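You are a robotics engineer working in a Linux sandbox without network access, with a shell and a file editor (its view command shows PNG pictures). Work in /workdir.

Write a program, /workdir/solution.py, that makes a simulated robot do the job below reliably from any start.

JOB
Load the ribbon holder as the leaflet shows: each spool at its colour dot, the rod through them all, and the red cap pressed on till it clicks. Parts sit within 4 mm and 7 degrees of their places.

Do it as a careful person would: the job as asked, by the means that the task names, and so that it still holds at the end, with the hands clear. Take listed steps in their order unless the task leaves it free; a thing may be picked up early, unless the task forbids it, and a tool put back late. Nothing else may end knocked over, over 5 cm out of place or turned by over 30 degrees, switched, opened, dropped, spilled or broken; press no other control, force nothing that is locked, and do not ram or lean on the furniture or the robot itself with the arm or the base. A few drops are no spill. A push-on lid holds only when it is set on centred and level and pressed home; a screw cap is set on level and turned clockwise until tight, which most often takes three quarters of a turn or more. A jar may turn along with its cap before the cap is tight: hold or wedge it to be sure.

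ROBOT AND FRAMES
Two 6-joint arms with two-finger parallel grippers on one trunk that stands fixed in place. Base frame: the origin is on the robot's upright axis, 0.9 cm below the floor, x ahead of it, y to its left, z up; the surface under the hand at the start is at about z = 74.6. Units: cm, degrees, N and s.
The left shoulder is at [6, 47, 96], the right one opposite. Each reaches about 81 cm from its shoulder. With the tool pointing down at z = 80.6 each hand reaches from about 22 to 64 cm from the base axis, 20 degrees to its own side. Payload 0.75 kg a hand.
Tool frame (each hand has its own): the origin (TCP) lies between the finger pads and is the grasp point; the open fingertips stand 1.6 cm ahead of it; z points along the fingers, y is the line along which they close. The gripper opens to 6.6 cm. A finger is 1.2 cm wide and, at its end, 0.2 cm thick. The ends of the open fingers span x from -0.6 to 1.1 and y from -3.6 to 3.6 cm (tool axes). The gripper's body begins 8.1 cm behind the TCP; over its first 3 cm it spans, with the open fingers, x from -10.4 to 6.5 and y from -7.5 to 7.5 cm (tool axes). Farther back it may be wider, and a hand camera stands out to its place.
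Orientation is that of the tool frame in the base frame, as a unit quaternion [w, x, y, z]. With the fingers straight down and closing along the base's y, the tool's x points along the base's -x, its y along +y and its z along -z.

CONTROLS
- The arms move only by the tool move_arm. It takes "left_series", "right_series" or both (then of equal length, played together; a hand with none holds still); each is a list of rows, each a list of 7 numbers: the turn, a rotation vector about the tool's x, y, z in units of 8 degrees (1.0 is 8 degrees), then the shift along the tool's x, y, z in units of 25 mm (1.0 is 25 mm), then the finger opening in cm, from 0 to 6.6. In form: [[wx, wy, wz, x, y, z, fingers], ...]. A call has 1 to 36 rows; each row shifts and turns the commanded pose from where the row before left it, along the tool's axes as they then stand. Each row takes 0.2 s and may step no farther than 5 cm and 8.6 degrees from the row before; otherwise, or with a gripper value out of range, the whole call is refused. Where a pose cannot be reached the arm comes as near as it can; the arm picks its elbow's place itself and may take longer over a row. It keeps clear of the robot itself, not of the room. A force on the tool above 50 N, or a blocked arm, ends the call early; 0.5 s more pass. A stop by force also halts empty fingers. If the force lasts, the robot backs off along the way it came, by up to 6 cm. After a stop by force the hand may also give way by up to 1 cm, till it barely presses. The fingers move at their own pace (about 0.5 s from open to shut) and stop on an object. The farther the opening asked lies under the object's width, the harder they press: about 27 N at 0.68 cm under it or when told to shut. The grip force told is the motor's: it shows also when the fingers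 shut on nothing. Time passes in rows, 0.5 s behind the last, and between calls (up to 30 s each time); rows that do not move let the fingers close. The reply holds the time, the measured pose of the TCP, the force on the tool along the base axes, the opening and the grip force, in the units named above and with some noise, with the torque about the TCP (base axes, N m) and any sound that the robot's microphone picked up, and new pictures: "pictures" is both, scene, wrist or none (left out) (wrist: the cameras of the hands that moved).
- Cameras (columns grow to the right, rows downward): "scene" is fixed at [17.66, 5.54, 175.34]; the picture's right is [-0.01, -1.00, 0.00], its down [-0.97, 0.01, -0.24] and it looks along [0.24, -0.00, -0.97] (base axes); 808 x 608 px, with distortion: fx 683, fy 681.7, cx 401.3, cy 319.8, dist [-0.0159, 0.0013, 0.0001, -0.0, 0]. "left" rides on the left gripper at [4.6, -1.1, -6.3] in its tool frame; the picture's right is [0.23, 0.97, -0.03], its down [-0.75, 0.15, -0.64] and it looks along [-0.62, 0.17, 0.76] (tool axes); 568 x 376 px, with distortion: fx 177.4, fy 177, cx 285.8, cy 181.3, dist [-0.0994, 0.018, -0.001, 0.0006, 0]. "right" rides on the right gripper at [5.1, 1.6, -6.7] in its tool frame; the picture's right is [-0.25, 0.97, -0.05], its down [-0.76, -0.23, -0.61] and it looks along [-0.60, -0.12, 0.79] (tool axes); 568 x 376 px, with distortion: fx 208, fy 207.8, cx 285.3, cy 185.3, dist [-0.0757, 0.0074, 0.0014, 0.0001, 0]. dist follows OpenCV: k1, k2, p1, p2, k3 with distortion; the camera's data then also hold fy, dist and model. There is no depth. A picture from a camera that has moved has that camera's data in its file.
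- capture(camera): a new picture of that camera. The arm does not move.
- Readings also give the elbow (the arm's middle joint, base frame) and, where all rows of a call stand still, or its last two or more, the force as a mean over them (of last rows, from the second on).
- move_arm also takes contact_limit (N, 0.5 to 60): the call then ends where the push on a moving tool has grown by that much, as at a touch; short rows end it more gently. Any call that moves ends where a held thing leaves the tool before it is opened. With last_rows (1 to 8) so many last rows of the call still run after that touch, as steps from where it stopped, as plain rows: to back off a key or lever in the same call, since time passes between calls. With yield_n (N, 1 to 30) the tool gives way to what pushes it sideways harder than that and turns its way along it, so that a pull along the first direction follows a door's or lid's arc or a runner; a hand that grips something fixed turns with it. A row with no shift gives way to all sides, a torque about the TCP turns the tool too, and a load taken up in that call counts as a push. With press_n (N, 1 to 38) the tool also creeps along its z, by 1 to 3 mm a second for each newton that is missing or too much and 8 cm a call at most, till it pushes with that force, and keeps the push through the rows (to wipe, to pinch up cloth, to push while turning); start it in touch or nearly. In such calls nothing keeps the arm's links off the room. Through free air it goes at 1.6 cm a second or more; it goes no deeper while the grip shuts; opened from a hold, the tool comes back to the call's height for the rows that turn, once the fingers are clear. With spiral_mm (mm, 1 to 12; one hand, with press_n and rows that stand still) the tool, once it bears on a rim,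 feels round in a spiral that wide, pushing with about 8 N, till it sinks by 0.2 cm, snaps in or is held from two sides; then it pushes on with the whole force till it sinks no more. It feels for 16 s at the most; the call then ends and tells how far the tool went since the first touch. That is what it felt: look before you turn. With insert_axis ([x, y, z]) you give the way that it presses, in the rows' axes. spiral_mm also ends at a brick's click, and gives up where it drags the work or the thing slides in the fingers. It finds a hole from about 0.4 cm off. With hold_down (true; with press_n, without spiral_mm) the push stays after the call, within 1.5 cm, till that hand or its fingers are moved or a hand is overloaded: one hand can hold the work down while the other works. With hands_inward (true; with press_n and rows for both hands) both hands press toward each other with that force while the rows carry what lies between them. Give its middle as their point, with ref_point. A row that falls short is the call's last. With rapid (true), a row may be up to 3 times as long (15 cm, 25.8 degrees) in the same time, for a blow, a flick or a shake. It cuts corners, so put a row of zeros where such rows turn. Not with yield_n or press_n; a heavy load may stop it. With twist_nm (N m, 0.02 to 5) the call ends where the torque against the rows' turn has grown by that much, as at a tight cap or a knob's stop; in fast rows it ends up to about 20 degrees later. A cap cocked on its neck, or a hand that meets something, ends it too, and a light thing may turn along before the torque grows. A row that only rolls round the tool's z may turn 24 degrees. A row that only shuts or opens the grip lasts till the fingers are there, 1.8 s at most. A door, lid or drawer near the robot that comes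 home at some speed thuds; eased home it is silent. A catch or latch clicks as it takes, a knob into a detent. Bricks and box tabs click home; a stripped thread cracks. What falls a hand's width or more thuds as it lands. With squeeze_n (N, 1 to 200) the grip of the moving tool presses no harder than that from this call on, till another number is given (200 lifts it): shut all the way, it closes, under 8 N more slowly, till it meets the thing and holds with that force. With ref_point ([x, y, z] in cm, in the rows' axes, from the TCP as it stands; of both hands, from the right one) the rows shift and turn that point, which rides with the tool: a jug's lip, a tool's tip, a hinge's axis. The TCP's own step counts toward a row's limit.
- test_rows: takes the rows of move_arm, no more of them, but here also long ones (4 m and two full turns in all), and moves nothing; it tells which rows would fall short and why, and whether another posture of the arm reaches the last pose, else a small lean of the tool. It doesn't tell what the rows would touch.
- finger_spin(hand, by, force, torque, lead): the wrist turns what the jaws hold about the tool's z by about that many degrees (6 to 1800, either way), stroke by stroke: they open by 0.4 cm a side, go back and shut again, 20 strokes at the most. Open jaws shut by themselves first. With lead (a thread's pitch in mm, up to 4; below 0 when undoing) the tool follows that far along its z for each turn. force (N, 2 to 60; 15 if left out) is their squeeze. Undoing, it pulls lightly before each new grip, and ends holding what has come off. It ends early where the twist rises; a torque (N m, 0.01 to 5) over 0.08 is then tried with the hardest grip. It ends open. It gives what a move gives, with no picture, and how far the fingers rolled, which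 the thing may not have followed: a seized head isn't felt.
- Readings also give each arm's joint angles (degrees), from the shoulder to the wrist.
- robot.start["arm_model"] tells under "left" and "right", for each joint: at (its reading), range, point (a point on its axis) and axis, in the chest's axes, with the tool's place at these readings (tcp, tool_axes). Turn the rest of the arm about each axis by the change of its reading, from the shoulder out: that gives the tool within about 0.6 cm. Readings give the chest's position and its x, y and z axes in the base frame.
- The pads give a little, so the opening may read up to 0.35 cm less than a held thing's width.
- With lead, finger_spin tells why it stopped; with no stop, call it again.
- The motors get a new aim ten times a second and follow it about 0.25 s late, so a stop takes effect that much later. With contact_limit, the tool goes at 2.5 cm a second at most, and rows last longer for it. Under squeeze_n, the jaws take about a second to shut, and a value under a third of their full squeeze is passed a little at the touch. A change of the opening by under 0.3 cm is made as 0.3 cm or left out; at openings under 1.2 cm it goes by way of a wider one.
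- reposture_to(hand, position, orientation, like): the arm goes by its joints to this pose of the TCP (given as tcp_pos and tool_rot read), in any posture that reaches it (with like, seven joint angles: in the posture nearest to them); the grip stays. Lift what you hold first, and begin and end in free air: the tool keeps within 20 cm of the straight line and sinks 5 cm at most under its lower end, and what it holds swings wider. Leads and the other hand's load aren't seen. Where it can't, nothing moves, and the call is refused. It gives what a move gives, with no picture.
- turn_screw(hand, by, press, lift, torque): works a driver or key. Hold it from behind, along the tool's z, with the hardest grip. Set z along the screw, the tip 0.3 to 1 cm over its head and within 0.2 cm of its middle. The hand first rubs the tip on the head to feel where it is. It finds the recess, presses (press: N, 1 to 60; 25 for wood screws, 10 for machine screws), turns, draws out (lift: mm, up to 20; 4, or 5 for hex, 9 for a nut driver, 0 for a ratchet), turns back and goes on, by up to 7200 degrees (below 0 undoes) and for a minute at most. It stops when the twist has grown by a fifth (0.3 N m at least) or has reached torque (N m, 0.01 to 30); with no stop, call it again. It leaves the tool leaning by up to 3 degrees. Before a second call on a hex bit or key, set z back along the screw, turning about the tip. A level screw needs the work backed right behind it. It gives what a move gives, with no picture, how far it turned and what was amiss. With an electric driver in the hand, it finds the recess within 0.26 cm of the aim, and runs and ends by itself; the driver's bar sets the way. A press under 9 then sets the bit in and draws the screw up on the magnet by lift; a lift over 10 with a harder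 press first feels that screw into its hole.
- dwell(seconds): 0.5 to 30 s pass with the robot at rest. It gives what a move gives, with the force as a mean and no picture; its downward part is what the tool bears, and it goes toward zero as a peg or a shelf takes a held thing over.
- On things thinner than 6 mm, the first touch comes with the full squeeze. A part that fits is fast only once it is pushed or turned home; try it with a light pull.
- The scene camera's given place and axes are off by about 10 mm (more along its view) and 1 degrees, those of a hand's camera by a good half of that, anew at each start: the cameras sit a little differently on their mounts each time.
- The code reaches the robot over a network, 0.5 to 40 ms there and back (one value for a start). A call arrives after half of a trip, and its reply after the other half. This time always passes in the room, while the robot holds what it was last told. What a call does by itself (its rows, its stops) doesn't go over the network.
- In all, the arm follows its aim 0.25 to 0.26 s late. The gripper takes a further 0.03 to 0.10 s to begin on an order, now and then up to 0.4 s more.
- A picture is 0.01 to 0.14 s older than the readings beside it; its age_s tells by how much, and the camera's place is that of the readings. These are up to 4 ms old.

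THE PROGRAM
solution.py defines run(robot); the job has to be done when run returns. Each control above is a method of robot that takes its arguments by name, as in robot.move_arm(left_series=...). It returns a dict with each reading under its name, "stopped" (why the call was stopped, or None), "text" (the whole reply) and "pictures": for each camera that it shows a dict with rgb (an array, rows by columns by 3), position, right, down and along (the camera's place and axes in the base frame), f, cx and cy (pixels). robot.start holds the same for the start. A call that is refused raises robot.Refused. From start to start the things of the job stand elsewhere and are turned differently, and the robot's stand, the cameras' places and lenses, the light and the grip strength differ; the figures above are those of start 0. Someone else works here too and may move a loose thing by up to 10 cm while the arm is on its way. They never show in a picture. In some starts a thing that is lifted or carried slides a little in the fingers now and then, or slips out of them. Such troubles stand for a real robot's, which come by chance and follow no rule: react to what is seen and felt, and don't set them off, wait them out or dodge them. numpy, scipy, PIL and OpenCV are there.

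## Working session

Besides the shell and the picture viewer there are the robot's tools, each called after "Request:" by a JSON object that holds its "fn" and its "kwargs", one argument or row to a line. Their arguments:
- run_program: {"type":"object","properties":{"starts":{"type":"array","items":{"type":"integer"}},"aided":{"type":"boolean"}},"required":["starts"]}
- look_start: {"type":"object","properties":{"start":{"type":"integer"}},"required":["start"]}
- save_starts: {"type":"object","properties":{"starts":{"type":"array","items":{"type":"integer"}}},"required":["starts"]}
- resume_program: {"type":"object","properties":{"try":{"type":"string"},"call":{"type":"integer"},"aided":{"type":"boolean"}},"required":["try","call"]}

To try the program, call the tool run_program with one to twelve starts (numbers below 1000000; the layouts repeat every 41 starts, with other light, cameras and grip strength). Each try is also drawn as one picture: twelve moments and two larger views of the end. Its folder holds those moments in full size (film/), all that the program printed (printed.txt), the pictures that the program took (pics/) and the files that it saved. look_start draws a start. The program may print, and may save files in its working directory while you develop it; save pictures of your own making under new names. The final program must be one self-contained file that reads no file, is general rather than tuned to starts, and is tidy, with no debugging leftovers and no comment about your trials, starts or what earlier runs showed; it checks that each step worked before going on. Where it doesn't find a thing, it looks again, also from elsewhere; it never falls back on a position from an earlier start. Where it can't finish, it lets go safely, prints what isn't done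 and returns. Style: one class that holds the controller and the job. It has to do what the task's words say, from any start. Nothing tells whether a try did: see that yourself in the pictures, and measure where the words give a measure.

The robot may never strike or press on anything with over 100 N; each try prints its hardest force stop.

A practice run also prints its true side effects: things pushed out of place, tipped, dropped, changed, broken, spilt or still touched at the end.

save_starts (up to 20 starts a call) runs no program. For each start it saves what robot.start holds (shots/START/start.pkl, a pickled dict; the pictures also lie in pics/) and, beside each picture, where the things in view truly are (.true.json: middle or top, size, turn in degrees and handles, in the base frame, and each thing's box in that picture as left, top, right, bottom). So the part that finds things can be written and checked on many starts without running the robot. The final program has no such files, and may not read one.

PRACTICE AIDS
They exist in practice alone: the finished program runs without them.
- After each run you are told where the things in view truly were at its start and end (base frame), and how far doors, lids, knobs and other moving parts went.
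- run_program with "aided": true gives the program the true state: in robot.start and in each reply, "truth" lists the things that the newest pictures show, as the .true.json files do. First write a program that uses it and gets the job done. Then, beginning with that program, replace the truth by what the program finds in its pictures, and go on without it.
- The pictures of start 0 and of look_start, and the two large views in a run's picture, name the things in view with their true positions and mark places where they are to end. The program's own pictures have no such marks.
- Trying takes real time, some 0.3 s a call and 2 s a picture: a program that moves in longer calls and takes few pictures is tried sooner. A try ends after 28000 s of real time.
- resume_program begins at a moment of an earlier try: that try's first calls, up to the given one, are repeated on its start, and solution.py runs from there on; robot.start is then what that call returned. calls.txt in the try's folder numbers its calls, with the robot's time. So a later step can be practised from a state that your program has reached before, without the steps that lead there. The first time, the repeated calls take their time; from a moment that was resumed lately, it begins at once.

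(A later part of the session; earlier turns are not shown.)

```bash
cd /workdir && f(){ sed -n "$2p" runs/007_start$1/printed.txt | grep -v "!! None\|gauge\|~\[" | cut -c1-175; echo; }; f 14 325,363; f 19 255,280; f 13 305,311; f 13 364,368; f 13 395,400; f 14 281,286; f 27 209,213; f 27 347,351; grep -h "~\[" runs/007_start14/printed.txt | grep -v "rod" | head -0
```

```text
      fit 84 c140 holder 131 0.98 at [46.17 -1.41 77.53] ax -89.7/0.1 d [ 0.04 -0.03  0.01  0.06  0.04  0.08] err [-0.03  0.09  0.11] true yaw -89.0 tilt 0
    [140] settle(right,[46.17 -5.12 86.77],[0. 0. 1.],0.05) ..143 miss [-0.05  0.04  0.05] [ 0.43 -0.15  0.04] F [1.6, 1.6, 3.0]
    [143] slide(right,[46.18 -5.12 83.57],0.40) ..144 miss [-0.03  0.06  0.06] [ 0.08  0.18 -0.13] F [1.3, 1.5, 1.7]
      fit 85 c145 green spool 43 0.69 at [46.1  -3.48 83.01] ax -90.3/-5.3 d [-0.    5.21 -0.78 -0.36 -0.04 -0.33] err [-0.1   0.42 -0.29] true yaw -179.0 tilt 90
      fit 86 c145 holder 102 0.89 at [46.17 -1.43 77.52] ax -89.7/0.1 d [ 0.05  0.01 -0.03  0.02 -0.   -0.01] err [-0.03  0.07  0.1 ] true yaw -89.0 tilt 0
    [146] slide(right,[46.23 -5.43 88.23]) ..147 miss [-0.32 -0.15 -0.5 ] [ 0.92 -1.09 -0.25] F [-0.8, -0.3, -5.3]
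    [147] settle(right,[46.23 -5.43 87.23],[0. 0. 1.],0.05) ..150 miss [-0.01 -0.01  0.04] [ 0.    0.2  -0.11] F [2.0, 1.4, 1.9]
    [150] slide(right,[46.23 -5.44 84.03],0.40) ..151 miss [-0.09 -0.1  -0.04] [ 0.36 -0.43  0.16] F [0.4, -0.4, 3.4]
      fit 87 c152 green spool 26 0.41 at [46.14 -4.21 82.85] ax -89.3/6.1 d [-0.   -5.72  0.39  0.17  0.04 -0.28] err [-0.06  0.19 -0.05] true yaw -169.0 tilt 81
      fit 88 c152 holder 87 0.84 at [46.21 -1.44 77.54] ax -89.8/0.1 d [ 0.05 -0.01 -0.07  0.02  0.04  0.02] err [0.01 0.06 0.12] true yaw -89.0 tilt 0
    [153] slide(right,[46.25 -5.45 88.25]) ..154 miss [-0.19 -0.13 -0.4 ] [ 0.77 -0.55 -0.18] F [-0.1, -0.2, -5.8]
    [154] settle(right,[46.25 -5.45 87.25],[0. 0. 1.],0.05) ..157 miss [-0.02  0.03  0.04] [-0.23 -0.15 -0.15] F [2.5, 0.1, 3.8]
    [157] slide(right,[46.26 -5.45 84.05],0.40) ..158 miss [-0.18  0.19  0.1 ] [ 0.6   0.19 -0.16] F [2.4, 1.5, 3.0]
      fit 89 c159 green spool 33 0.51 at [45.96 -3.36 82.39] ax -89.8/-2.6 d [-0.    2.5  -0.46 -0.38 -0.04 -0.97] err [-0.14  0.74 -0.71] true yaw -170.0 tilt 81
      fit 90 c159 holder 93 0.88 at [46.18 -1.42 77.55] ax -89.7/0.0 d [-0.03  0.07  0.07 -0.02 -0.02  0.01] err [-0.02  0.08  0.13] true yaw -89.0 tilt 0
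    [160] slide(right,[46.24 -5.44 88.26]) ..161 miss [ 0.01 -0.59 -0.55] [ 0.44 -1.04  0.37] F [-1.4, -0.2, -5.9]
RAISED the green spool does not go into its slot in seat_spool

    [110] slide(right,[43.68 -0.7  85.83]) ..111 miss [-0.25  0.07 -0.21] [ 0.56 -0.25 -0.3 ] F [0.7, 0.0, -5.7]
    [111] settle(right,[43.68 -0.7  84.83],[0. 0. 1.],0.05) ..114 miss [ 0.23 -0.04  0.12] [-0.3   0.22 -0.3 ] F [2.2, 0.2, 2.6]
    [114] slide(right,[43.68 -0.71 81.63],0.40) ..115 miss [-0.22  0.02 -0.13] [ 0.26 -0.35  0.26] F [-2.0, -1.3, 3.3]
      fit 68 c116 green spool 35 0.43 at [43.49  0.2  81.07] ax -90.5/0.6 d [ 0.   -0.16 -0.05  0.01 -0.01  0.01] err [-0.11  0.3   0.27] true yaw 178.0 tilt 90
      fit 69 c116 holder 141 0.95 at [43.69 -2.23 75.79] ax -90.4/-0.0 d [-0.04  0.08  0.07 -0.01  0.01 -0.03] err [-0.11  0.37  0.36] true yaw -91.0 tilt 0
    [117] slide(right,[43.7  -0.71 85.8 ]) ..118 miss [-0.15  0.02 -0.31] [ 0.66 -0.37 -0.29] F [-0.5, -0.7, -6.6]
    [118] settle(right,[43.7  -0.71 84.8 ],[0. 0. 1.],0.05) ..121 miss [-0.02  0.05  0.01] [ 0.23 -0.12 -0.3 ] F [-0.1, 0.7, 3.9]
    [121] slide(right,[43.69 -0.7  81.6 ],0.40) ..122 miss [-0.   -0.02  0.13] [-0.11 -0.08  0.16] F [-0.1, 0.5, 3.6]
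      fit 70 c123 green spool 32 0.49 at [43.71  0.31 81.29] ax -91.0/-2.2 d [-0.    2.29 -0.46 -0.14 -0.02 -0.1 ] err [-0.09  0.41  0.19] true yaw 179.0 tilt 90
      fit 71 c123 holder 132 0.92 at [43.69 -2.27 75.83] ax -90.2/-0.0 d [-0.02 -0.01  0.17  0.04 -0.    0.03] err [-0.11  0.33  0.39] true yaw -91.0 tilt 0
    [124] slide(right,[43.7  -0.74 85.83]) ..125 miss [-0.24 -0.04 -0.43] [ 0.94 -0.52 -0.36] F [-1.0, 0.0, -5.6]
RAISED the green spool does not go into its slot in seat_spool

    [137] slide(right,[47.14  1.77 86.43],0.40) ..138 miss [ 0.03 -0.05 -0.02] [ 0.26 -0.22  0.01] F [-1.1, -1.1, 2.7]
      fit 79 c139 red spool 56 0.85 at [47.04  2.91 86.06] ax -84.4/-2.1 d [-0.    2.29 -0.08 -0.12 -0.03 -0.13] err [ 0.74 -0.29 -0.04] true yaw 6.0 tilt 90
      fit 80 c139 holder 45 0.90 at [47.53 -1.82 80.66] ax -84.6/0.0 d [ 0.02 -0.06 -0.16  0.06 -0.01 -0.02] err [ 0.73 -0.42  0.18] true yaw -84.0 tilt 0
RAISED the holder is not where it was in seat_spool

      fit 92 c171 red spool 57 0.88 at [46.99  2.98 86.22] ax -84.4/-2.8 d [ 0.    2.62  0.1  -0.12 -0.02 -0.09] err [ 0.69 -0.32  0.02] true yaw 6.0 tilt 90
      fit 93 c171 holder 27 0.61 at [47.52 -1.83 80.68] ax -84.8/-0.1 d [ 0.06 -0.01 -0.18  0.07 -0.04 -0.05] err [ 0.72 -0.43  0.2 ] true yaw -84.0 tilt 0
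RAISED the holder is not where it was in seat_spool

          fit 99 c188 red spool 45 0.68 at [47.04  3.   85.49] ax -84.6/2.2 d [-0.   -2.38 -0.05 -0.13  0.03 -0.82] err [ 0.74 -0.4   1.19] true yaw 6.0 tilt 90
      find -> .
      [188] pick(left,0,.,[46.94  4.04 85.66])
        [188] travel(left,[46.53  8.42 89.74]) ..189 miss [-0.23  0.06 -0.08] [-0.3  -0.14  0.33] F [0.9, -0.6, 3.8]
          fit 100 c190 red spool 13 0.33 at [46.83  3.22 84.82] ax -84.0/0.1 d [-0.    2.06  0.61 -0.26 -0.19 -0.66] err [ 0.53 -0.18  0.52] true yaw 6.0 tilt 90
RAISED the red spool is not where it was in pick

      find -> .
      [118] pick(right,1,.,[ 50.27 -28.57  79.69])
        [118] travel(right,[ 47.6  -25.53  84.12]) ..119 miss [0.56 0.49 0.46] [-1.5  -0.87  0.21] F [1.0, 0.1, 2.9]
          fit 76 c120 green spool 8 0.06 at [ 49.23 -29.15  78.74] ax -117.2/87.3 d [ 0.   -1.59 -1.37  0.11 -1.18  0.39] err [3.03 3.05 0.24] true yaw -85.0 tilt 0
RAISED the green spool is not where it was in pick

        [86] travel(right,[ 27.92 -16.22  82.68]) ..87 miss [0.46 0.56 0.43] [-2.03 -1.    0.2 ] F [0.0, 1.4, 2.9]
          fit 59 c88 blue spool 15 0.12 at [ 29.68 -18.63  76.68] ax -32.7/82.2 d [ 0.    0.2   0.8  -0.29 -0.71  0.79] err [-10.52  -3.33  -0.42] true yaw 19.0 tilt 0
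RAISED the blue spool is not where it was in pick

      fit 86 c164 red spool 40 0.60 at [46.61  6.17 81.77] ax -92.0/0.0 d [ 0.    0.17  0.   -0.    0.   -0.  ] err [ 0.71 -0.53  0.17] true yaw -1.0 tilt 90
      fit 87 c164 holder 44 0.83 at [46.41  1.19 76.2 ] ax -92.2/0.3 d [-0.03 -0.01 -0.23  0.03  0.04 -0.02] err [ 0.71 -0.51  0.17] true yaw -91.0 tilt 0
RAISED the holder is not where it was in seat_spool
```

```bash
cd /workdir && ls dev tmp runs && wc -l dev/p*.py && cat dev/p1_geom.py dev/p2_shapes.py
```

```text
dev:
__pycache__
build.sh
dbg.py
ex.py
fake.py
job.py
kin.py
p1_geom.py
p2_shapes.py
p3_vision.py
p4_spot.py
p5_ctrl.py
p6_look.py
p7_calib.py
p8_grip.py
p9_job.py
vis0.py
wrap.py

runs:
003_start22
004_start13
004_start22
004_start27
005_start13
005_start22
006_start0
006_start13
007_start0
007_start13
007_start14
007_start19
007_start27
007_start7

tmp:
D.pkl
ba.py
cal.py
cal2.py
cal3.py
dims.py
dims2.py
err.py
fing.py
hold.png
lay.py
leaf.png
m0.png
m1.png
m2.png
m3.png
m4.png
md.py
mont.py
mp.py
o0.txt
o1.txt
old_job.py
plan.py
plan2.py
stiff.py
t.py
t2.py
tab.py
v.png
v2.png
z.py
  127 dev/p1_geom.py
  116 dev/p2_shapes.py
  188 dev/p3_vision.py
   85 dev/p4_spot.py
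  170 dev/p5_ctrl.py
  108 dev/p6_look.py
  125 dev/p7_calib.py
  102 dev/p8_grip.py
  153 dev/p9_job.py
 1174 total
"""Loads the ribbon holder: five spools at their dots, the rod through them, the cap on the rod.

Lengths are in cm and angles in degrees.  A pose is a 4 x 4 matrix in the base frame.  Every part has its
axis along its own x, which runs from the knob's end to the cap's end in the finished holder.
"""
from itertools import compress, permutations, product
from types import SimpleNamespace

import cv2
import numpy as np
from scipy import ndimage
from scipy.optimize import least_squares
from scipy.spatial import ConvexHull
from scipy.spatial.transform import Rotation

# ---------------------------------------------------------------- poses

X, Y, Z = np.eye(3)
inverse = np.linalg.inv


def length(vectors):
    return np.linalg.norm(vectors, axis=-1)


def unit(vectors):
    return vectors / np.maximum(length(vectors), 1e-9)[..., None]


def shift(vector):
    pose = np.eye(4)
    pose[:3, 3] = vector
    return pose


def turn(vector):
    pose = np.eye(4)
    pose[:3, :3] = cv2.Rodrigues(np.radians(vector))[0]
    return pose


def carry(pose, points):
    return np.asarray(points) @ pose[:3, :3].T + pose[:3, 3]


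def stepped(pose, step):
    """The pose after a step [turn, shift] along its own axes."""
    return pose @ shift(step[3:6]) @ turn(step[:3])


def step_between(first, second):
    change = inverse(first) @ second
    return np.r_[Rotation.from_matrix(change[:3, :3]).as_rotvec(degrees=True), change[:3, 3]]


def line(start, goal, pace, twist):
    """Poses from a start (left out) straight to a goal, at most `pace` cm and `twist` degrees apart."""
    step = step_between(start, goal)
    count = int(max(length(step[:3]) / twist, length(step[3:]) / pace)) + 1
    return [stepped(start, step * (k + 1) / count) for k in range(count)]


def bearing(vector):
    return np.degrees(np.arctan2(vector[1], vector[0]))


def angle(first, second):
    return np.degrees(np.arccos(np.clip(unit(first) @ unit(second), -1, 1)))


def aimed(place, axis, up=Z):
    """The pose at a place with its x along an axis and its z as near to `up` as can be."""
    pose = shift(place)
    across = unit(np.cross(up, axis))
    pose[:3, :3] = np.c_[unit(axis), across, np.cross(unit(axis), across)]
    return pose


def tool(place, heading, lean, roll=0):
    """A hand's pose.  A lean over 0 points the fingers toward the heading, with the camera's side down."""
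    return shift(place) @ turn(heading * Z) @ turn(roll * X) @ turn((180 - lean) * Y)


def grid(reach, spacing):
    return np.array(list(product(*[np.arange(-round(r / spacing), round(r / spacing) + 1) * spacing for r in reach])))


# ---------------------------------------------------------------- arms

SIDE = {'left': 1, 'right': -1}
UPPER_ARM, FOREARM, HAND, CRANK = 30.585, 30.0, 19.98, 11.23
JOINT_LOW = np.array([-168, -98, 22, -168, 14, -168])
JOINT_HIGH = np.array([168, 68, 170, 168, 120, 168])
OPEN = 6.6


def shoulder(hand):
    return np.array([6.0, 47.0 * SIDE[hand], 96.0])


def pose_of_joints(hand, joints):
    side = -SIDE[hand]
    elbow = shift(shoulder(hand)) @ turn(side * joints[0] * Z) @ turn((joints[1] + CRANK) * Y) @ shift(UPPER_ARM * Z)
    wrist = elbow @ turn((joints[2] - CRANK - 90) * Y) @ shift(FOREARM * X)
    wrist = wrist @ turn(side * joints[3] * X) @ turn(joints[4] * Y) @ turn(side * joints[5] * X)
    return wrist @ shift(HAND * X) @ turn(90 * Y)


def joints_of_pose(hand, pose):
    """The joint angles for a pose of the hand.  Beyond the arm's reach the elbow comes out nearly straight."""
    wrist = carry(pose, -HAND * Z) - shoulder(hand)
    span = min(length(wrist), UPPER_ARM + FOREARM - 0.2)
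    inner = np.degrees(np.arccos((UPPER_ARM ** 2 + FOREARM ** 2 - span ** 2) / (2 * UPPER_ARM * FOREARM)))
    slope = angle(wrist, Z) - np.degrees(np.arccos((UPPER_ARM ** 2 + span ** 2 - FOREARM ** 2) / (2 * UPPER_ARM * span)))
    rest = turn((inner - slope - 90) * Y) @ turn(-bearing(wrist) * Z) @ pose @ turn(-90 * Y)
    side = -SIDE[hand]
    return np.array([side * bearing(wrist), slope - CRANK, 180 - inner + CRANK,
                     side * bearing([-rest[2, 0], rest[1, 0]]), angle(rest[:3, 0], X),
                     side * bearing([rest[0, 2], rest[0, 1]])])


def leeway(hand, pose):
    """By how many degrees the joints stay inside their ranges at this pose."""
    joints = joints_of_pose(hand, pose)
    return min((joints - JOINT_LOW).min(), (JOINT_HIGH - joints).min())


# ---------------------------------------------------------------- shapes

RED, GREEN, BLUE, YELLOW, BLACK, WHITE, WOOD, BOARD = range(8)
COLOURS = {RED: 'red', GREEN: 'green', BLUE: 'blue', YELLOW: 'yellow', BLACK: 'black'}
HOLDER, ROD, CAP = 'holder', 'rod', 'cap'  # the spools go by their colours
OUTLINE, PAINTED, RIDGE = range(3)

# Sizes of the parts at scale 1; the scales along and across their axes are measured.
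BASE = np.array([7.61, 3.637, 1.032])
WALL_IN, WALL_OUT, WALL_SIDE, WALL_TOP = 6.087, 7.055, 2.316, 5.814
PITCH, DIVIDER_SIDE, DIVIDER_TOP = 2.481, 2.2, 2.44
DOT_Y, DOT_RADIUS, HOLE_Z, SEAT_Z = -2.942, 0.483, 3.92, 3.82
SPOOL_RADIUS, SPOOL_HALF, RING_RADIUS, BORE_RADIUS = 2.593, 1.06, 1.59, 0.957
ROD_LENGTH, ROD_RADIUS, KNOB_HALF, KNOB_RADIUS = 17.63, 0.375, 1.0, 1.059
CAP_HALF, CAP_RADIUS = 1.056, 1.059
ROD_REST_Z, CAP_REST_Z, BOARD_THICKNESS = 2.1, 1.62, 0.6
FINGERTIP = 1.6
BASE_BEVEL, WALL_BEVEL = 0.13, 0.11


def title(name):
    return COLOURS[name] + ' spool' if name in COLOURS else name


def edge(points, face, other, paint, kind=OUTLINE, radius=0.0):
    """Samples of an edge between two faces, a row each: point, both normals, rounding, paint and kind."""
    return np.hstack([*np.broadcast_arrays(points, face, other), np.tile([radius, paint, kind], (len(points), 1))])


def spokes(count):
    angles = (np.arange(count) + 0.5) * 2 * np.pi / count
    return np.outer(np.cos(angles), Y) + np.outer(np.sin(angles), Z)


def shape(edges=(), corners=(), paint=WOOD):
    """Edges to look for in a picture, and convex solids (planes, paint) that hide what lies behind them."""
    solids = [(np.unique(ConvexHull(points).equations.round(6), axis=0), paint) for points in corners]
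    return SimpleNamespace(edges=np.vstack([np.empty((0, 12)), *edges]), solids=solids)


def joined(*shapes):
    return SimpleNamespace(edges=np.vstack([s.edges for s in shapes]), solids=sum((s.solids for s in shapes), []))


def box(low, high, counts=(0, 0, 0), radius=0.0, margin=0.25):
    middle, half = np.add(low, high) / 2, abs(np.subtract(high, low)) / 2
    edges = []
    for axis, first, second in product(range(3), (-1, 1), (-1, 1)):
        along, face, other = np.roll(np.eye(3), -axis, 0) * [[1], [first], [second]]
        line = np.outer(np.linspace(-1, 1, counts[axis]), along * (half - margin))
        edges.append(edge(middle + (face + other) * (half - radius) + line, face, other, WOOD, radius=radius))
    return shape(edges, [middle + (half - radius / 3) * list(product((-1, 1), repeat=3))])


def drum(start, end, radius, paint, roundings, around, along):
    axis = np.outer(np.linspace(start + roundings[0], end - roundings[1], along), X)
    edges = [edge(axis, first * Y, second * Z, paint, radius=radius) for first, second in product((-1, 1), repeat=2)]
    corners = []
    for x, face, rounding in zip((start, end), (-X, X), roundings):
        rim = x * X + radius * spokes(around)
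        edges.append(edge(rim - rounding * (face + spokes(around)), face, spokes(around), paint, radius=rounding))
        corners.append(x * X + radius * spokes(20) - rounding / 3 * (face + spokes(20)))
    return shape(edges, [np.vstack(corners)], paint)


def scaled(form, scale):
    return SimpleNamespace(edges=form.edges * np.r_[scale, np.ones(6), scale[1], 1, 1],
                           solids=[(planes / np.r_[scale, 1], paint) for planes, paint in form.solids])


def dot_place(slot):
    return np.array([(slot - 2) * PITCH, DOT_Y, BASE[2]])


def holder_shape(order=()):
    parts = [box(BASE * [-1, -1, 0], BASE, (46, 20, 0), BASE_BEVEL, 0.6), box((-WALL_IN, -DIVIDER_SIDE, 0), (WALL_IN, DIVIDER_SIDE, 1.6))]
    for end in (-1, 1):
        parts.append(box((end * WALL_IN, -WALL_SIDE, 0.8), (end * WALL_OUT, WALL_SIDE, WALL_TOP), (3, 20, 14), WALL_BEVEL))
    for x in np.arange(-1.5, 2) * PITCH:
        parts.append(box((x - 0.1, -DIVIDER_SIDE, 0), (x + 0.1, DIVIDER_SIDE, DIVIDER_TOP - 0.05)))
        parts.append(shape([edge(np.linspace([x, -1.9, DIVIDER_TOP], [x, 1.9, DIVIDER_TOP], 12), Z, X, WOOD, RIDGE)]))
    flat = np.roll(spokes(12), -1, 1)
    parts.append(shape([edge(dot_place(slot) + DOT_RADIUS * flat, Z, flat, colour, PAINTED) for slot, colour in enumerate(order)]))
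    return joined(*parts)


def spool_shape(colour):
    rings = [edge(SPOOL_HALF * face + abs(radius) * spokes(count), face, np.sign(radius) * spokes(count), WHITE, PAINTED)
             for face in (X, -X) for radius, count in ((RING_RADIUS, 36), (-BORE_RADIUS, 16))]
    return joined(drum(-SPOOL_HALF, SPOOL_HALF, SPOOL_RADIUS, colour, (0.03, 0.03), 72, 0), shape(rings))


def finger_shape(opening):
    """Both fingers, in the tool's frame: the edges that the hand's camera sees, and a generous hull."""
    lines = [([-0.05, 0, 1.6], [0.7, 0, 1.6], Z, -Y), ([-0.276, 0.03, 1.2], [-1.2, 0.284, -1.4], -X, -Y),
             ([0.935, 0.358, 1.2], [1.463, 1.463, -1.4], X, Y)]
    hull = [[-0.2, -0.1, 1.7], [1.0, -0.1, 1.7], [1.05, 0.25, 1.7], [-2.9, 0.5, -6.2], [2.0, 0.45, -6.2],
            [2.7, 3.5, -6.2], [-2.9, 3.5, -6.2]]
    edges, corners = [], []
    for mirror in ([1, 1, 1], [1, -1, 1]):
        for start, end, *faces in lines:
            along = unit(np.subtract(end, start))
            faces = [unit(face - along * (face @ along)) * mirror for face in faces]
            edges.append(edge((np.linspace(start, end, 14) + opening / 2 * Y) * mirror, *faces, BLACK))
        corners.append((hull + opening / 2 * Y) * mirror)
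    return shape(edges, corners, BLACK)


ROD_SHAPE = joined(drum(-KNOB_HALF, KNOB_HALF, KNOB_RADIUS, WOOD, (0.3, 0.2), 28, 8),
                   drum(0, ROD_LENGTH - KNOB_HALF, ROD_RADIUS, WOOD, (0.1, 0.33), 10, 48))
CAP_SHAPE = drum(-CAP_HALF, CAP_HALF, CAP_RADIUS, RED, (0.1, 0.45), 36, 14)
# The room that the leaflet and the rests of rod and cap may take, in the board's frame.
LEAFLET = shape([], [[[x, y, z] for x in (-24, 24) for y, z in ((11, -10), (29.5, 27), (38, 27), (38, -10))]], WHITE)
RESTS = joined(box((-25, -12.5, -1), (-8.5, -8, 9)), box((6.5, -13.5, -1), (9.7, -8, 9)))
```

```bash
cd /workdir && cat dev/p3_vision.py dev/p4_spot.py
```

```text
# ---------------------------------------------------------------- pictures

# Each paint's range of hues, as log(red / blue) and log(green / the others), taken from the board's hue.
HUES = np.array([[[0.75, -0.25], [1.6, -0.75]], [[0.2, 0.22], [0.0, 0.8]], [[-0.3, -0.1], [-1.2, -0.2]],
                 [[1.25, 0.25], [2.4, 0.7]], [[0.3, 0.0], [0.42, 0.02]], [[0.3, 0.0], [0.42, 0.02]],
                 [[0.6, 0.03], [1.1, 0.08]], [[-0.03, 0.0], [0.05, 0.0]]], np.float32)


def tones(rgb):
    red, green, blue = np.log(cv2.GaussianBlur(rgb.astype(np.float32), (0, 0), 0.8) + 12).transpose(2, 0, 1)
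    return np.dstack([red - blue, green - (red + blue) / 2, (red + green + blue) / 3])


def board_hue(rgb):
    """The bluest hue that fills a fair part of the picture; it tells the camera's colour cast."""
    tone = tones(rgb).reshape(-1, 3)
    hues = tone[(abs(tone[:, 1]) < 0.2) & (tone[:, 2] > 4), :2]
    counts, bins = np.histogram(hues[:, 0], 100, (-0.8, 0.2))
    share = ndimage.uniform_filter1d(counts / len(tone), 5) * 5
    peak = bins[np.argmax((share > 0.012) & (share == ndimage.maximum_filter1d(share, 25)))]
    return np.median(hues[np.argsort(abs(hues[:, 0] - peak))[:len(tone) // 80]], 0)


def camera_pose(picture):
    pose = shift(picture['position'])
    pose[:3, :3] = Rotation.from_matrix(np.transpose([picture['right'], picture['down'], picture['along']])).as_matrix()
    return pose


def make_view(picture, pose, cast):
    """A picture with its camera's pose, in linear light, and how much each pixel looks like each paint."""
    tone = tones(picture['rgb'])
    hue = tone[..., :2] - np.float32(cast)
    gaps = []
    for start, end in HUES:
        part = np.clip((hue - start) @ (end - start) / length(end - start) ** 2, 0, 1)
        gaps.append(length(hue - start - part[..., None] * (end - start)))
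    on_board = gaps[BOARD] <= max(0.05, gaps[BOARD].min())
    brightness = tone[..., 2] - np.percentile(tone[..., 2][on_board], 65)
    gaps[WHITE] += np.maximum(0.25 - brightness, 0)
    gaps[BLACK] += np.maximum(brightness + 0.1, 0)
    return SimpleNamespace(pose=pose, paints=1 / (1 + np.array(gaps) / 0.15), hue=hue, brightness=brightness,
                           light=(picture['rgb'].astype(np.float32) / 255) ** 2.2, blinds=[],
                           focal=np.array([picture['f'], picture.get('fy', picture['f'])]),
                           centre=np.array([picture['cx'], picture['cy']]), dist=picture.get('dist', [0] * 5))


def project(view, points):
    """Where points show in a view; those behind the camera land far outside."""
    x, y, depth = np.moveaxis(carry(inverse(view.pose), points), -1, 0)
    x, y = x / np.maximum(depth, 1e-3), y / np.maximum(depth, 1e-3)
    k1, k2, p1, p2, _ = view.dist
    square = np.minimum(x * x + y * y, 4)
    radial = 1 + k1 * square + k2 * square ** 2
    bent = np.stack([x * radial + 2 * p1 * x * y + p2 * (square + 2 * x * x),
                     y * radial + 2 * p2 * x * y + p1 * (square + 2 * y * y)], -1)
    return np.where(((depth > 0.5) & (square < 4))[..., None], bent * view.focal + view.centre, -1e4)


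def sample(image, pixels):
    flat = pixels.reshape(-1, pixels.shape[-2], 2).astype(np.float32)
    parts = [cv2.remap(image, flat[i:i + 30000], None, cv2.INTER_LINEAR) for i in range(0, len(flat), 30000)]
    return np.concatenate(parts).reshape(pixels.shape[:-1] + image.shape[2:])


def likeness(view, paint, pixels):
    """How much the view looks like a paint (or a paint for each pixel) at these pixels; 0 outside it."""
    column, row = np.moveaxis(np.rint(pixels).astype(int), -1, 0)
    rows, columns = view.brightness.shape
    within = (row >= 0) & (row < rows) & (column >= 0) & (column < columns)
    return view.paints[paint, row * within, column * within] * within


def placed(form, pose):
    return [(planes @ inverse(pose), paint) for planes, paint in form.solids]


def distance(solids, points):
    return np.min([(points @ planes[:, :3].T + planes[:, 3]).max(-1) for planes, _ in solids], 0)


def entry(planes, eye, points):
    """Where the rays from the eye (0) through the points (1) enter a solid; infinite where they miss it."""
    rate = (points - eye) @ planes[:, :3].T
    reach = -(planes[:, :3] @ eye + planes[:, 3]) / np.where(abs(rate) < 1e-9, 1e-9, rate)
    first, last = np.where(rate < 0, reach, 0).max(-1), np.where(rate >= 0, reach, np.inf).min(-1)
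    return np.where(first < last, first, np.inf)


def in_sight(view, points, solids=()):
    pixels = project(view, points)
    seen = ((pixels > 4) & (pixels < np.subtract(view.brightness.shape[::-1], 5))).all(-1)
    for planes, _ in [*view.blinds, *solids]:
        seen &= entry(planes, view.pose[:3, 3], points) > 1
    return seen


def outline(view, form, pose, solids=()):
    """The edges that a shape at a pose shows in a view: points (its own frame), pixels, normals, paints, kinds."""
    core, face, other, (radius, paint, kind) = *np.split(form.edges[:, :9], 3, 1), form.edges[:, 9:].T
    eye = view.pose[:3, 3]
    sight = carry(inverse(pose), eye) - core
    along = unit(np.cross(face, other))
    normal = unit(np.cross(along, sight))
    normal *= np.sign((normal * (face + other)).sum(1))[:, None]
    toward = sight - along * (sight * along).sum(1)[:, None]
    normal = unit(normal + toward * (radius / length(toward) ** 2)[:, None])
    facing = (unit(sight) * face).sum(1)
    rim = kind == OUTLINE
    shown = np.where(rim, facing * (sight * other).sum(1) < 0, facing > 0.25)
    normal = np.where(rim[:, None], normal, other)
    points = core + radius[:, None] * normal
    beside = carry(pose, points + 0.12 * normal + 0.03 * face * ~rim[:, None])
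    shown &= in_sight(view, carry(pose, points), solids)
    for planes, backdrop in [*placed(form, pose), *solids]:
        shown &= entry(planes, eye, beside) > np.where(rim & (paint == backdrop), 1e9, 1)
    pixels = project(view, carry(pose, points))
    across = unit(project(view, carry(pose, points + 0.01 * along)) - pixels)[:, ::-1] * [-1, 1]
    across *= np.sign(((project(view, carry(pose, points + 0.01 * normal)) - pixels) * across).sum(1))[:, None]
    return points[shown], pixels[shown], across[shown], paint[shown].astype(int), kind[shown]


def search(view, form, pose, shifts, solids=(), gap=2.5):
    """The pose, among these shifts, where the view shows the shape's paints inside its outline and not outside."""
    points, _, across, paint, _ = outline(view, form, pose, solids)
    pixels = project(view, carry(pose, points) + shifts[:, None])
    scores = (likeness(view, paint, pixels - gap * across) - likeness(view, paint, pixels + gap * across)).sum(1)
    scores = scores / max(len(points), 1) - 0.01 * length(shifts)
    return shift(shifts[scores.argmax()]) @ pose, scores.max()


def find_edges(view, pixels, across, paint, kind, reach):
    """How far along its normal each sample's edge lies, to a fraction of a pixel, and whether there is one."""
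    steps = np.arange(-reach - 3, reach + 3.1, 0.5)
    lines = pixels[:, None] + steps[:, None] * across[:, None]
    aside = (across[:, ::-1] * [-1, 1])[:, None]
    light = sum(sample(view.light, lines + k * aside) for k in (-1, 0, 1)) / 3
    like = likeness(view, paint[:, None], lines)
    own = unit((light * like[..., None] ** 4).sum(1))[:, None]
    change = ndimage.gaussian_filter1d(light, 1.8, 1, 1, mode='nearest')
    slope = length(change - 0.8 * own * (change * own).sum(2)[..., None])  # mere shading counts for little
    crest = -2 * ndimage.gaussian_filter1d(length(light), 2.8, 1, 2, mode='nearest')
    ridge = (kind == RIDGE)[:, None]
    signal = np.where(ridge, crest, slope)
    fitting = np.where(ridge, like, np.roll(like, 5, 1) - np.roll(like, -5, 1))
    peaks = (signal >= np.roll(signal, 1, 1)) & (signal >= np.roll(signal, -1, 1)) & (abs(steps) <= reach)
    contrast = signal / (length(light) + 0.02)
    score = (peaks & (fitting > 0.12) & (contrast > 0.01)) * fitting * np.sqrt(abs(contrast)) * np.exp(-(steps / reach) ** 2 / 2)
    rows, best = np.arange(len(pixels)), score.argmax(1)
    before, top, after = (signal[rows, best + k] for k in (-1, 0, 1))
    return steps[best] + 0.25 * (before - after) / np.minimum(before - 2 * top + after, -1e-9), score[rows, best] > 0


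def fit(views, form, guess, spread, solids=(), reaches=(8, 5, 3, 2), start=None):
    """Fits a shape's pose to the edges in some views.

    `spread` tells how far the guess may be off: turns and shifts along its own axes and, if there is a seventh
    figure, a stretch along its x.  Gives the pose, the count of samples that found their edge, and their share.
    """
    def varied(step):
        return stepped(guess, step) @ np.diag([1 + sum(step[6:]), 1, 1, 1])

    def misses(step):
        return np.concatenate([((project(view, carry(varied(step), points)) - pixels) * across).sum(1)
                               for view, points, pixels, across in matches])

    step = np.zeros(len(spread))
    if start is not None:
        step[:6] = step_between(guess, start)
    for reach in reaches:
        matches, sought = [], 0
        for view in views:
            points, pixels, across, paint, kind = outline(view, form, varied(step), solids)
            sought += len(points)
            if len(points):
                offset, found = find_edges(view, pixels, across, paint, kind, reach)
                matches.append((view, points[found], (pixels + offset[:, None] * across)[found], across[found]))
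        if sum(len(match[1]) for match in matches) < 8:
            return SimpleNamespace(pose=guess, count=0, share=0.0)
        for _ in range(4):
            miss = misses(step)
            slopes = np.array([misses(step + 1e-3 * change) - miss for change in np.diag(spread)]) * 1e3
            weighted = slopes / (1 + (4 * miss / reach) ** 2) / (reach / 2) ** 2
            step -= spread * np.linalg.solve(weighted @ slopes.T + np.eye(len(step)), weighted @ miss + step / spread)
    count = int((abs(misses(step)) < 1).sum())
    return SimpleNamespace(pose=varied(step), count=count, share=count / sought)


# ---------------------------------------------------------------- first guesses, from plan views of the table

CELL = 0.25
GROUND = (grid((40, 75, 0), CELL) + 50 * X).reshape(round(80 / CELL) + 1, -1, 3)


def plan_view(view, height):
    """The paint of each cell of a level plane as the view shows it; -1 where it is hidden."""
    points = GROUND + height * Z
    pixels = project(view, points)
    return np.where(in_sight(view, points), np.argmax([sample(paint, pixels) for paint in view.paints], 0), -1)


def ring(inner, outer):
    radius = length(grid((outer, outer), CELL))
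    return ((radius >= inner) & (radius <= outer)).astype(np.uint8).reshape(round(np.sqrt(len(radius))), -1)


def cover(mask, inner, outer):
    """The share of a ring round each cell that a mask covers."""
    return cv2.filter2D(mask.astype(np.float32), -1, ring(inner, outer) / ring(inner, outer).sum())


def cleaned(mask, gap, speck):
    closed = cv2.morphologyEx(mask.astype(np.uint8), cv2.MORPH_CLOSE, ring(0, gap))
    return cv2.morphologyEx(closed, cv2.MORPH_OPEN, ring(0, speck))


def patches(mask, plan):
    """The rectangles round a mask's patches, largest first, and how much of what borders each is the board."""
    found = []
    for contour in sorted(cv2.findContours(mask, cv2.RETR_EXTERNAL, cv2.CHAIN_APPROX_NONE)[0], key=cv2.contourArea)[:-13:-1]:
        corners = cv2.boxPoints(cv2.minAreaRect(GROUND[contour[:, 0, 1], contour[:, 0, 0], :2].astype(np.float32)))
        short, long = sorted(np.diff(corners[:3], axis=0), key=length)
        inside = cv2.drawContours(np.zeros_like(mask), [contour], 0, 1, -1)
        border = plan[(cv2.dilate(inside, ring(0, 1.5)) > cv2.dilate(inside, ring(0, 0.5))) & (plan >= 0)]
        found.append(SimpleNamespace(place=np.r_[corners.mean(0), 0], heading=bearing(long), long=length(long),
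                                     short=length(short), on_board=(border == BOARD).sum() / max(len(border), 1)))
    return found


def best_search(view, form, guesses, shifts):
    return max((search(view, form, guess, shifts) for guess in guesses), key=lambda result: result[1])[0]


def spot_holder(view, form, heights):
    """Likely poses of the holder, with its foot at one of these heights."""
    eye, level = view.pose[:3, 3], np.mean(heights)
    plan, found = plan_view(view, level + 2), []
    for patch in patches(cleaned((plan >= 0) & (plan != BOARD), 0.25, 2), plan) + patches(cleaned(plan == WOOD, 0.75, 1.25), plan):
        if 9 < patch.long < 30 and patch.short < 18 and patch.on_board > 0.5:
            place = patch.place + level * Z
            depths = np.outer((np.array(heights) - level) / (level - eye[2]), place - eye)
            guesses = [shift(place) @ turn((patch.heading + twist) * Z) for twist in range(-15, 16, 5)]
            found.append(best_search(view, form, guesses, (depths[:, None] + grid((1.6, 1.6, 0), 0.4)).reshape(-1, 3)))
    return found


def spot_ring(view, colour, height):
    """The likely pose of a spool that lies flat: a white ring on a disc of its colour."""
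    plan = plan_view(view, height + SPOOL_HALF)
    score = cover(plan == colour, 1.8, 2.4) * (cover(plan == WHITE, 1.05, 1.5) - cover(plan == WHITE, 0, 0.6))
    return [aimed(GROUND.reshape(-1, 3)[score.argmax()] + height * Z, Z, X)] if score.max() > 0.2 else []


def spot_drum(view, form, height):
    """Likely poses of a spool or the cap that lies anyhow, at patches of its colour and size."""
    plan, size = plan_view(view, height), 2 * length(form.edges[:, :3]).max()
    slants = [(0, -90), *product(range(0, 360, 30), (-60, -30)), *product(range(0, 180, 15), [0])]
    found = [patch for patch in patches(cleaned(plan == form.solids[0][1], 0.5, 0.25), plan)
             if patch.short > 1.2 and 0.6 * size < patch.long < 1.6 * size]
    return [best_search(view, form, [shift(patch.place + height * Z) @ turn(heading * Z) @ turn(slant * Y) for heading, slant in slants],
                        grid((1, 1, 0), 0.25) * size / 5) for patch in sorted(found, key=lambda patch: -patch.on_board)[:2]]


def spot_rod(view, form, height):
    plan, found = plan_view(view, height), []
    for patch in patches(cleaned(plan == WOOD, 0.25, 0), plan):
        if 14 < patch.long < 22 and 1.2 < patch.short < 6 and patch.on_board > 0.6:
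            guesses = [shift(patch.place + height * Z) @ turn((patch.heading + way + twist) * Z) @ shift((KNOB_HALF - ROD_LENGTH / 2) * X)
                       for way in (0, 180) for twist in np.arange(-6, 7, 1.5)]
            found.append(best_search(view, form, guesses, grid((1.2, 1.2, 0), 0.2)))
    return found
```

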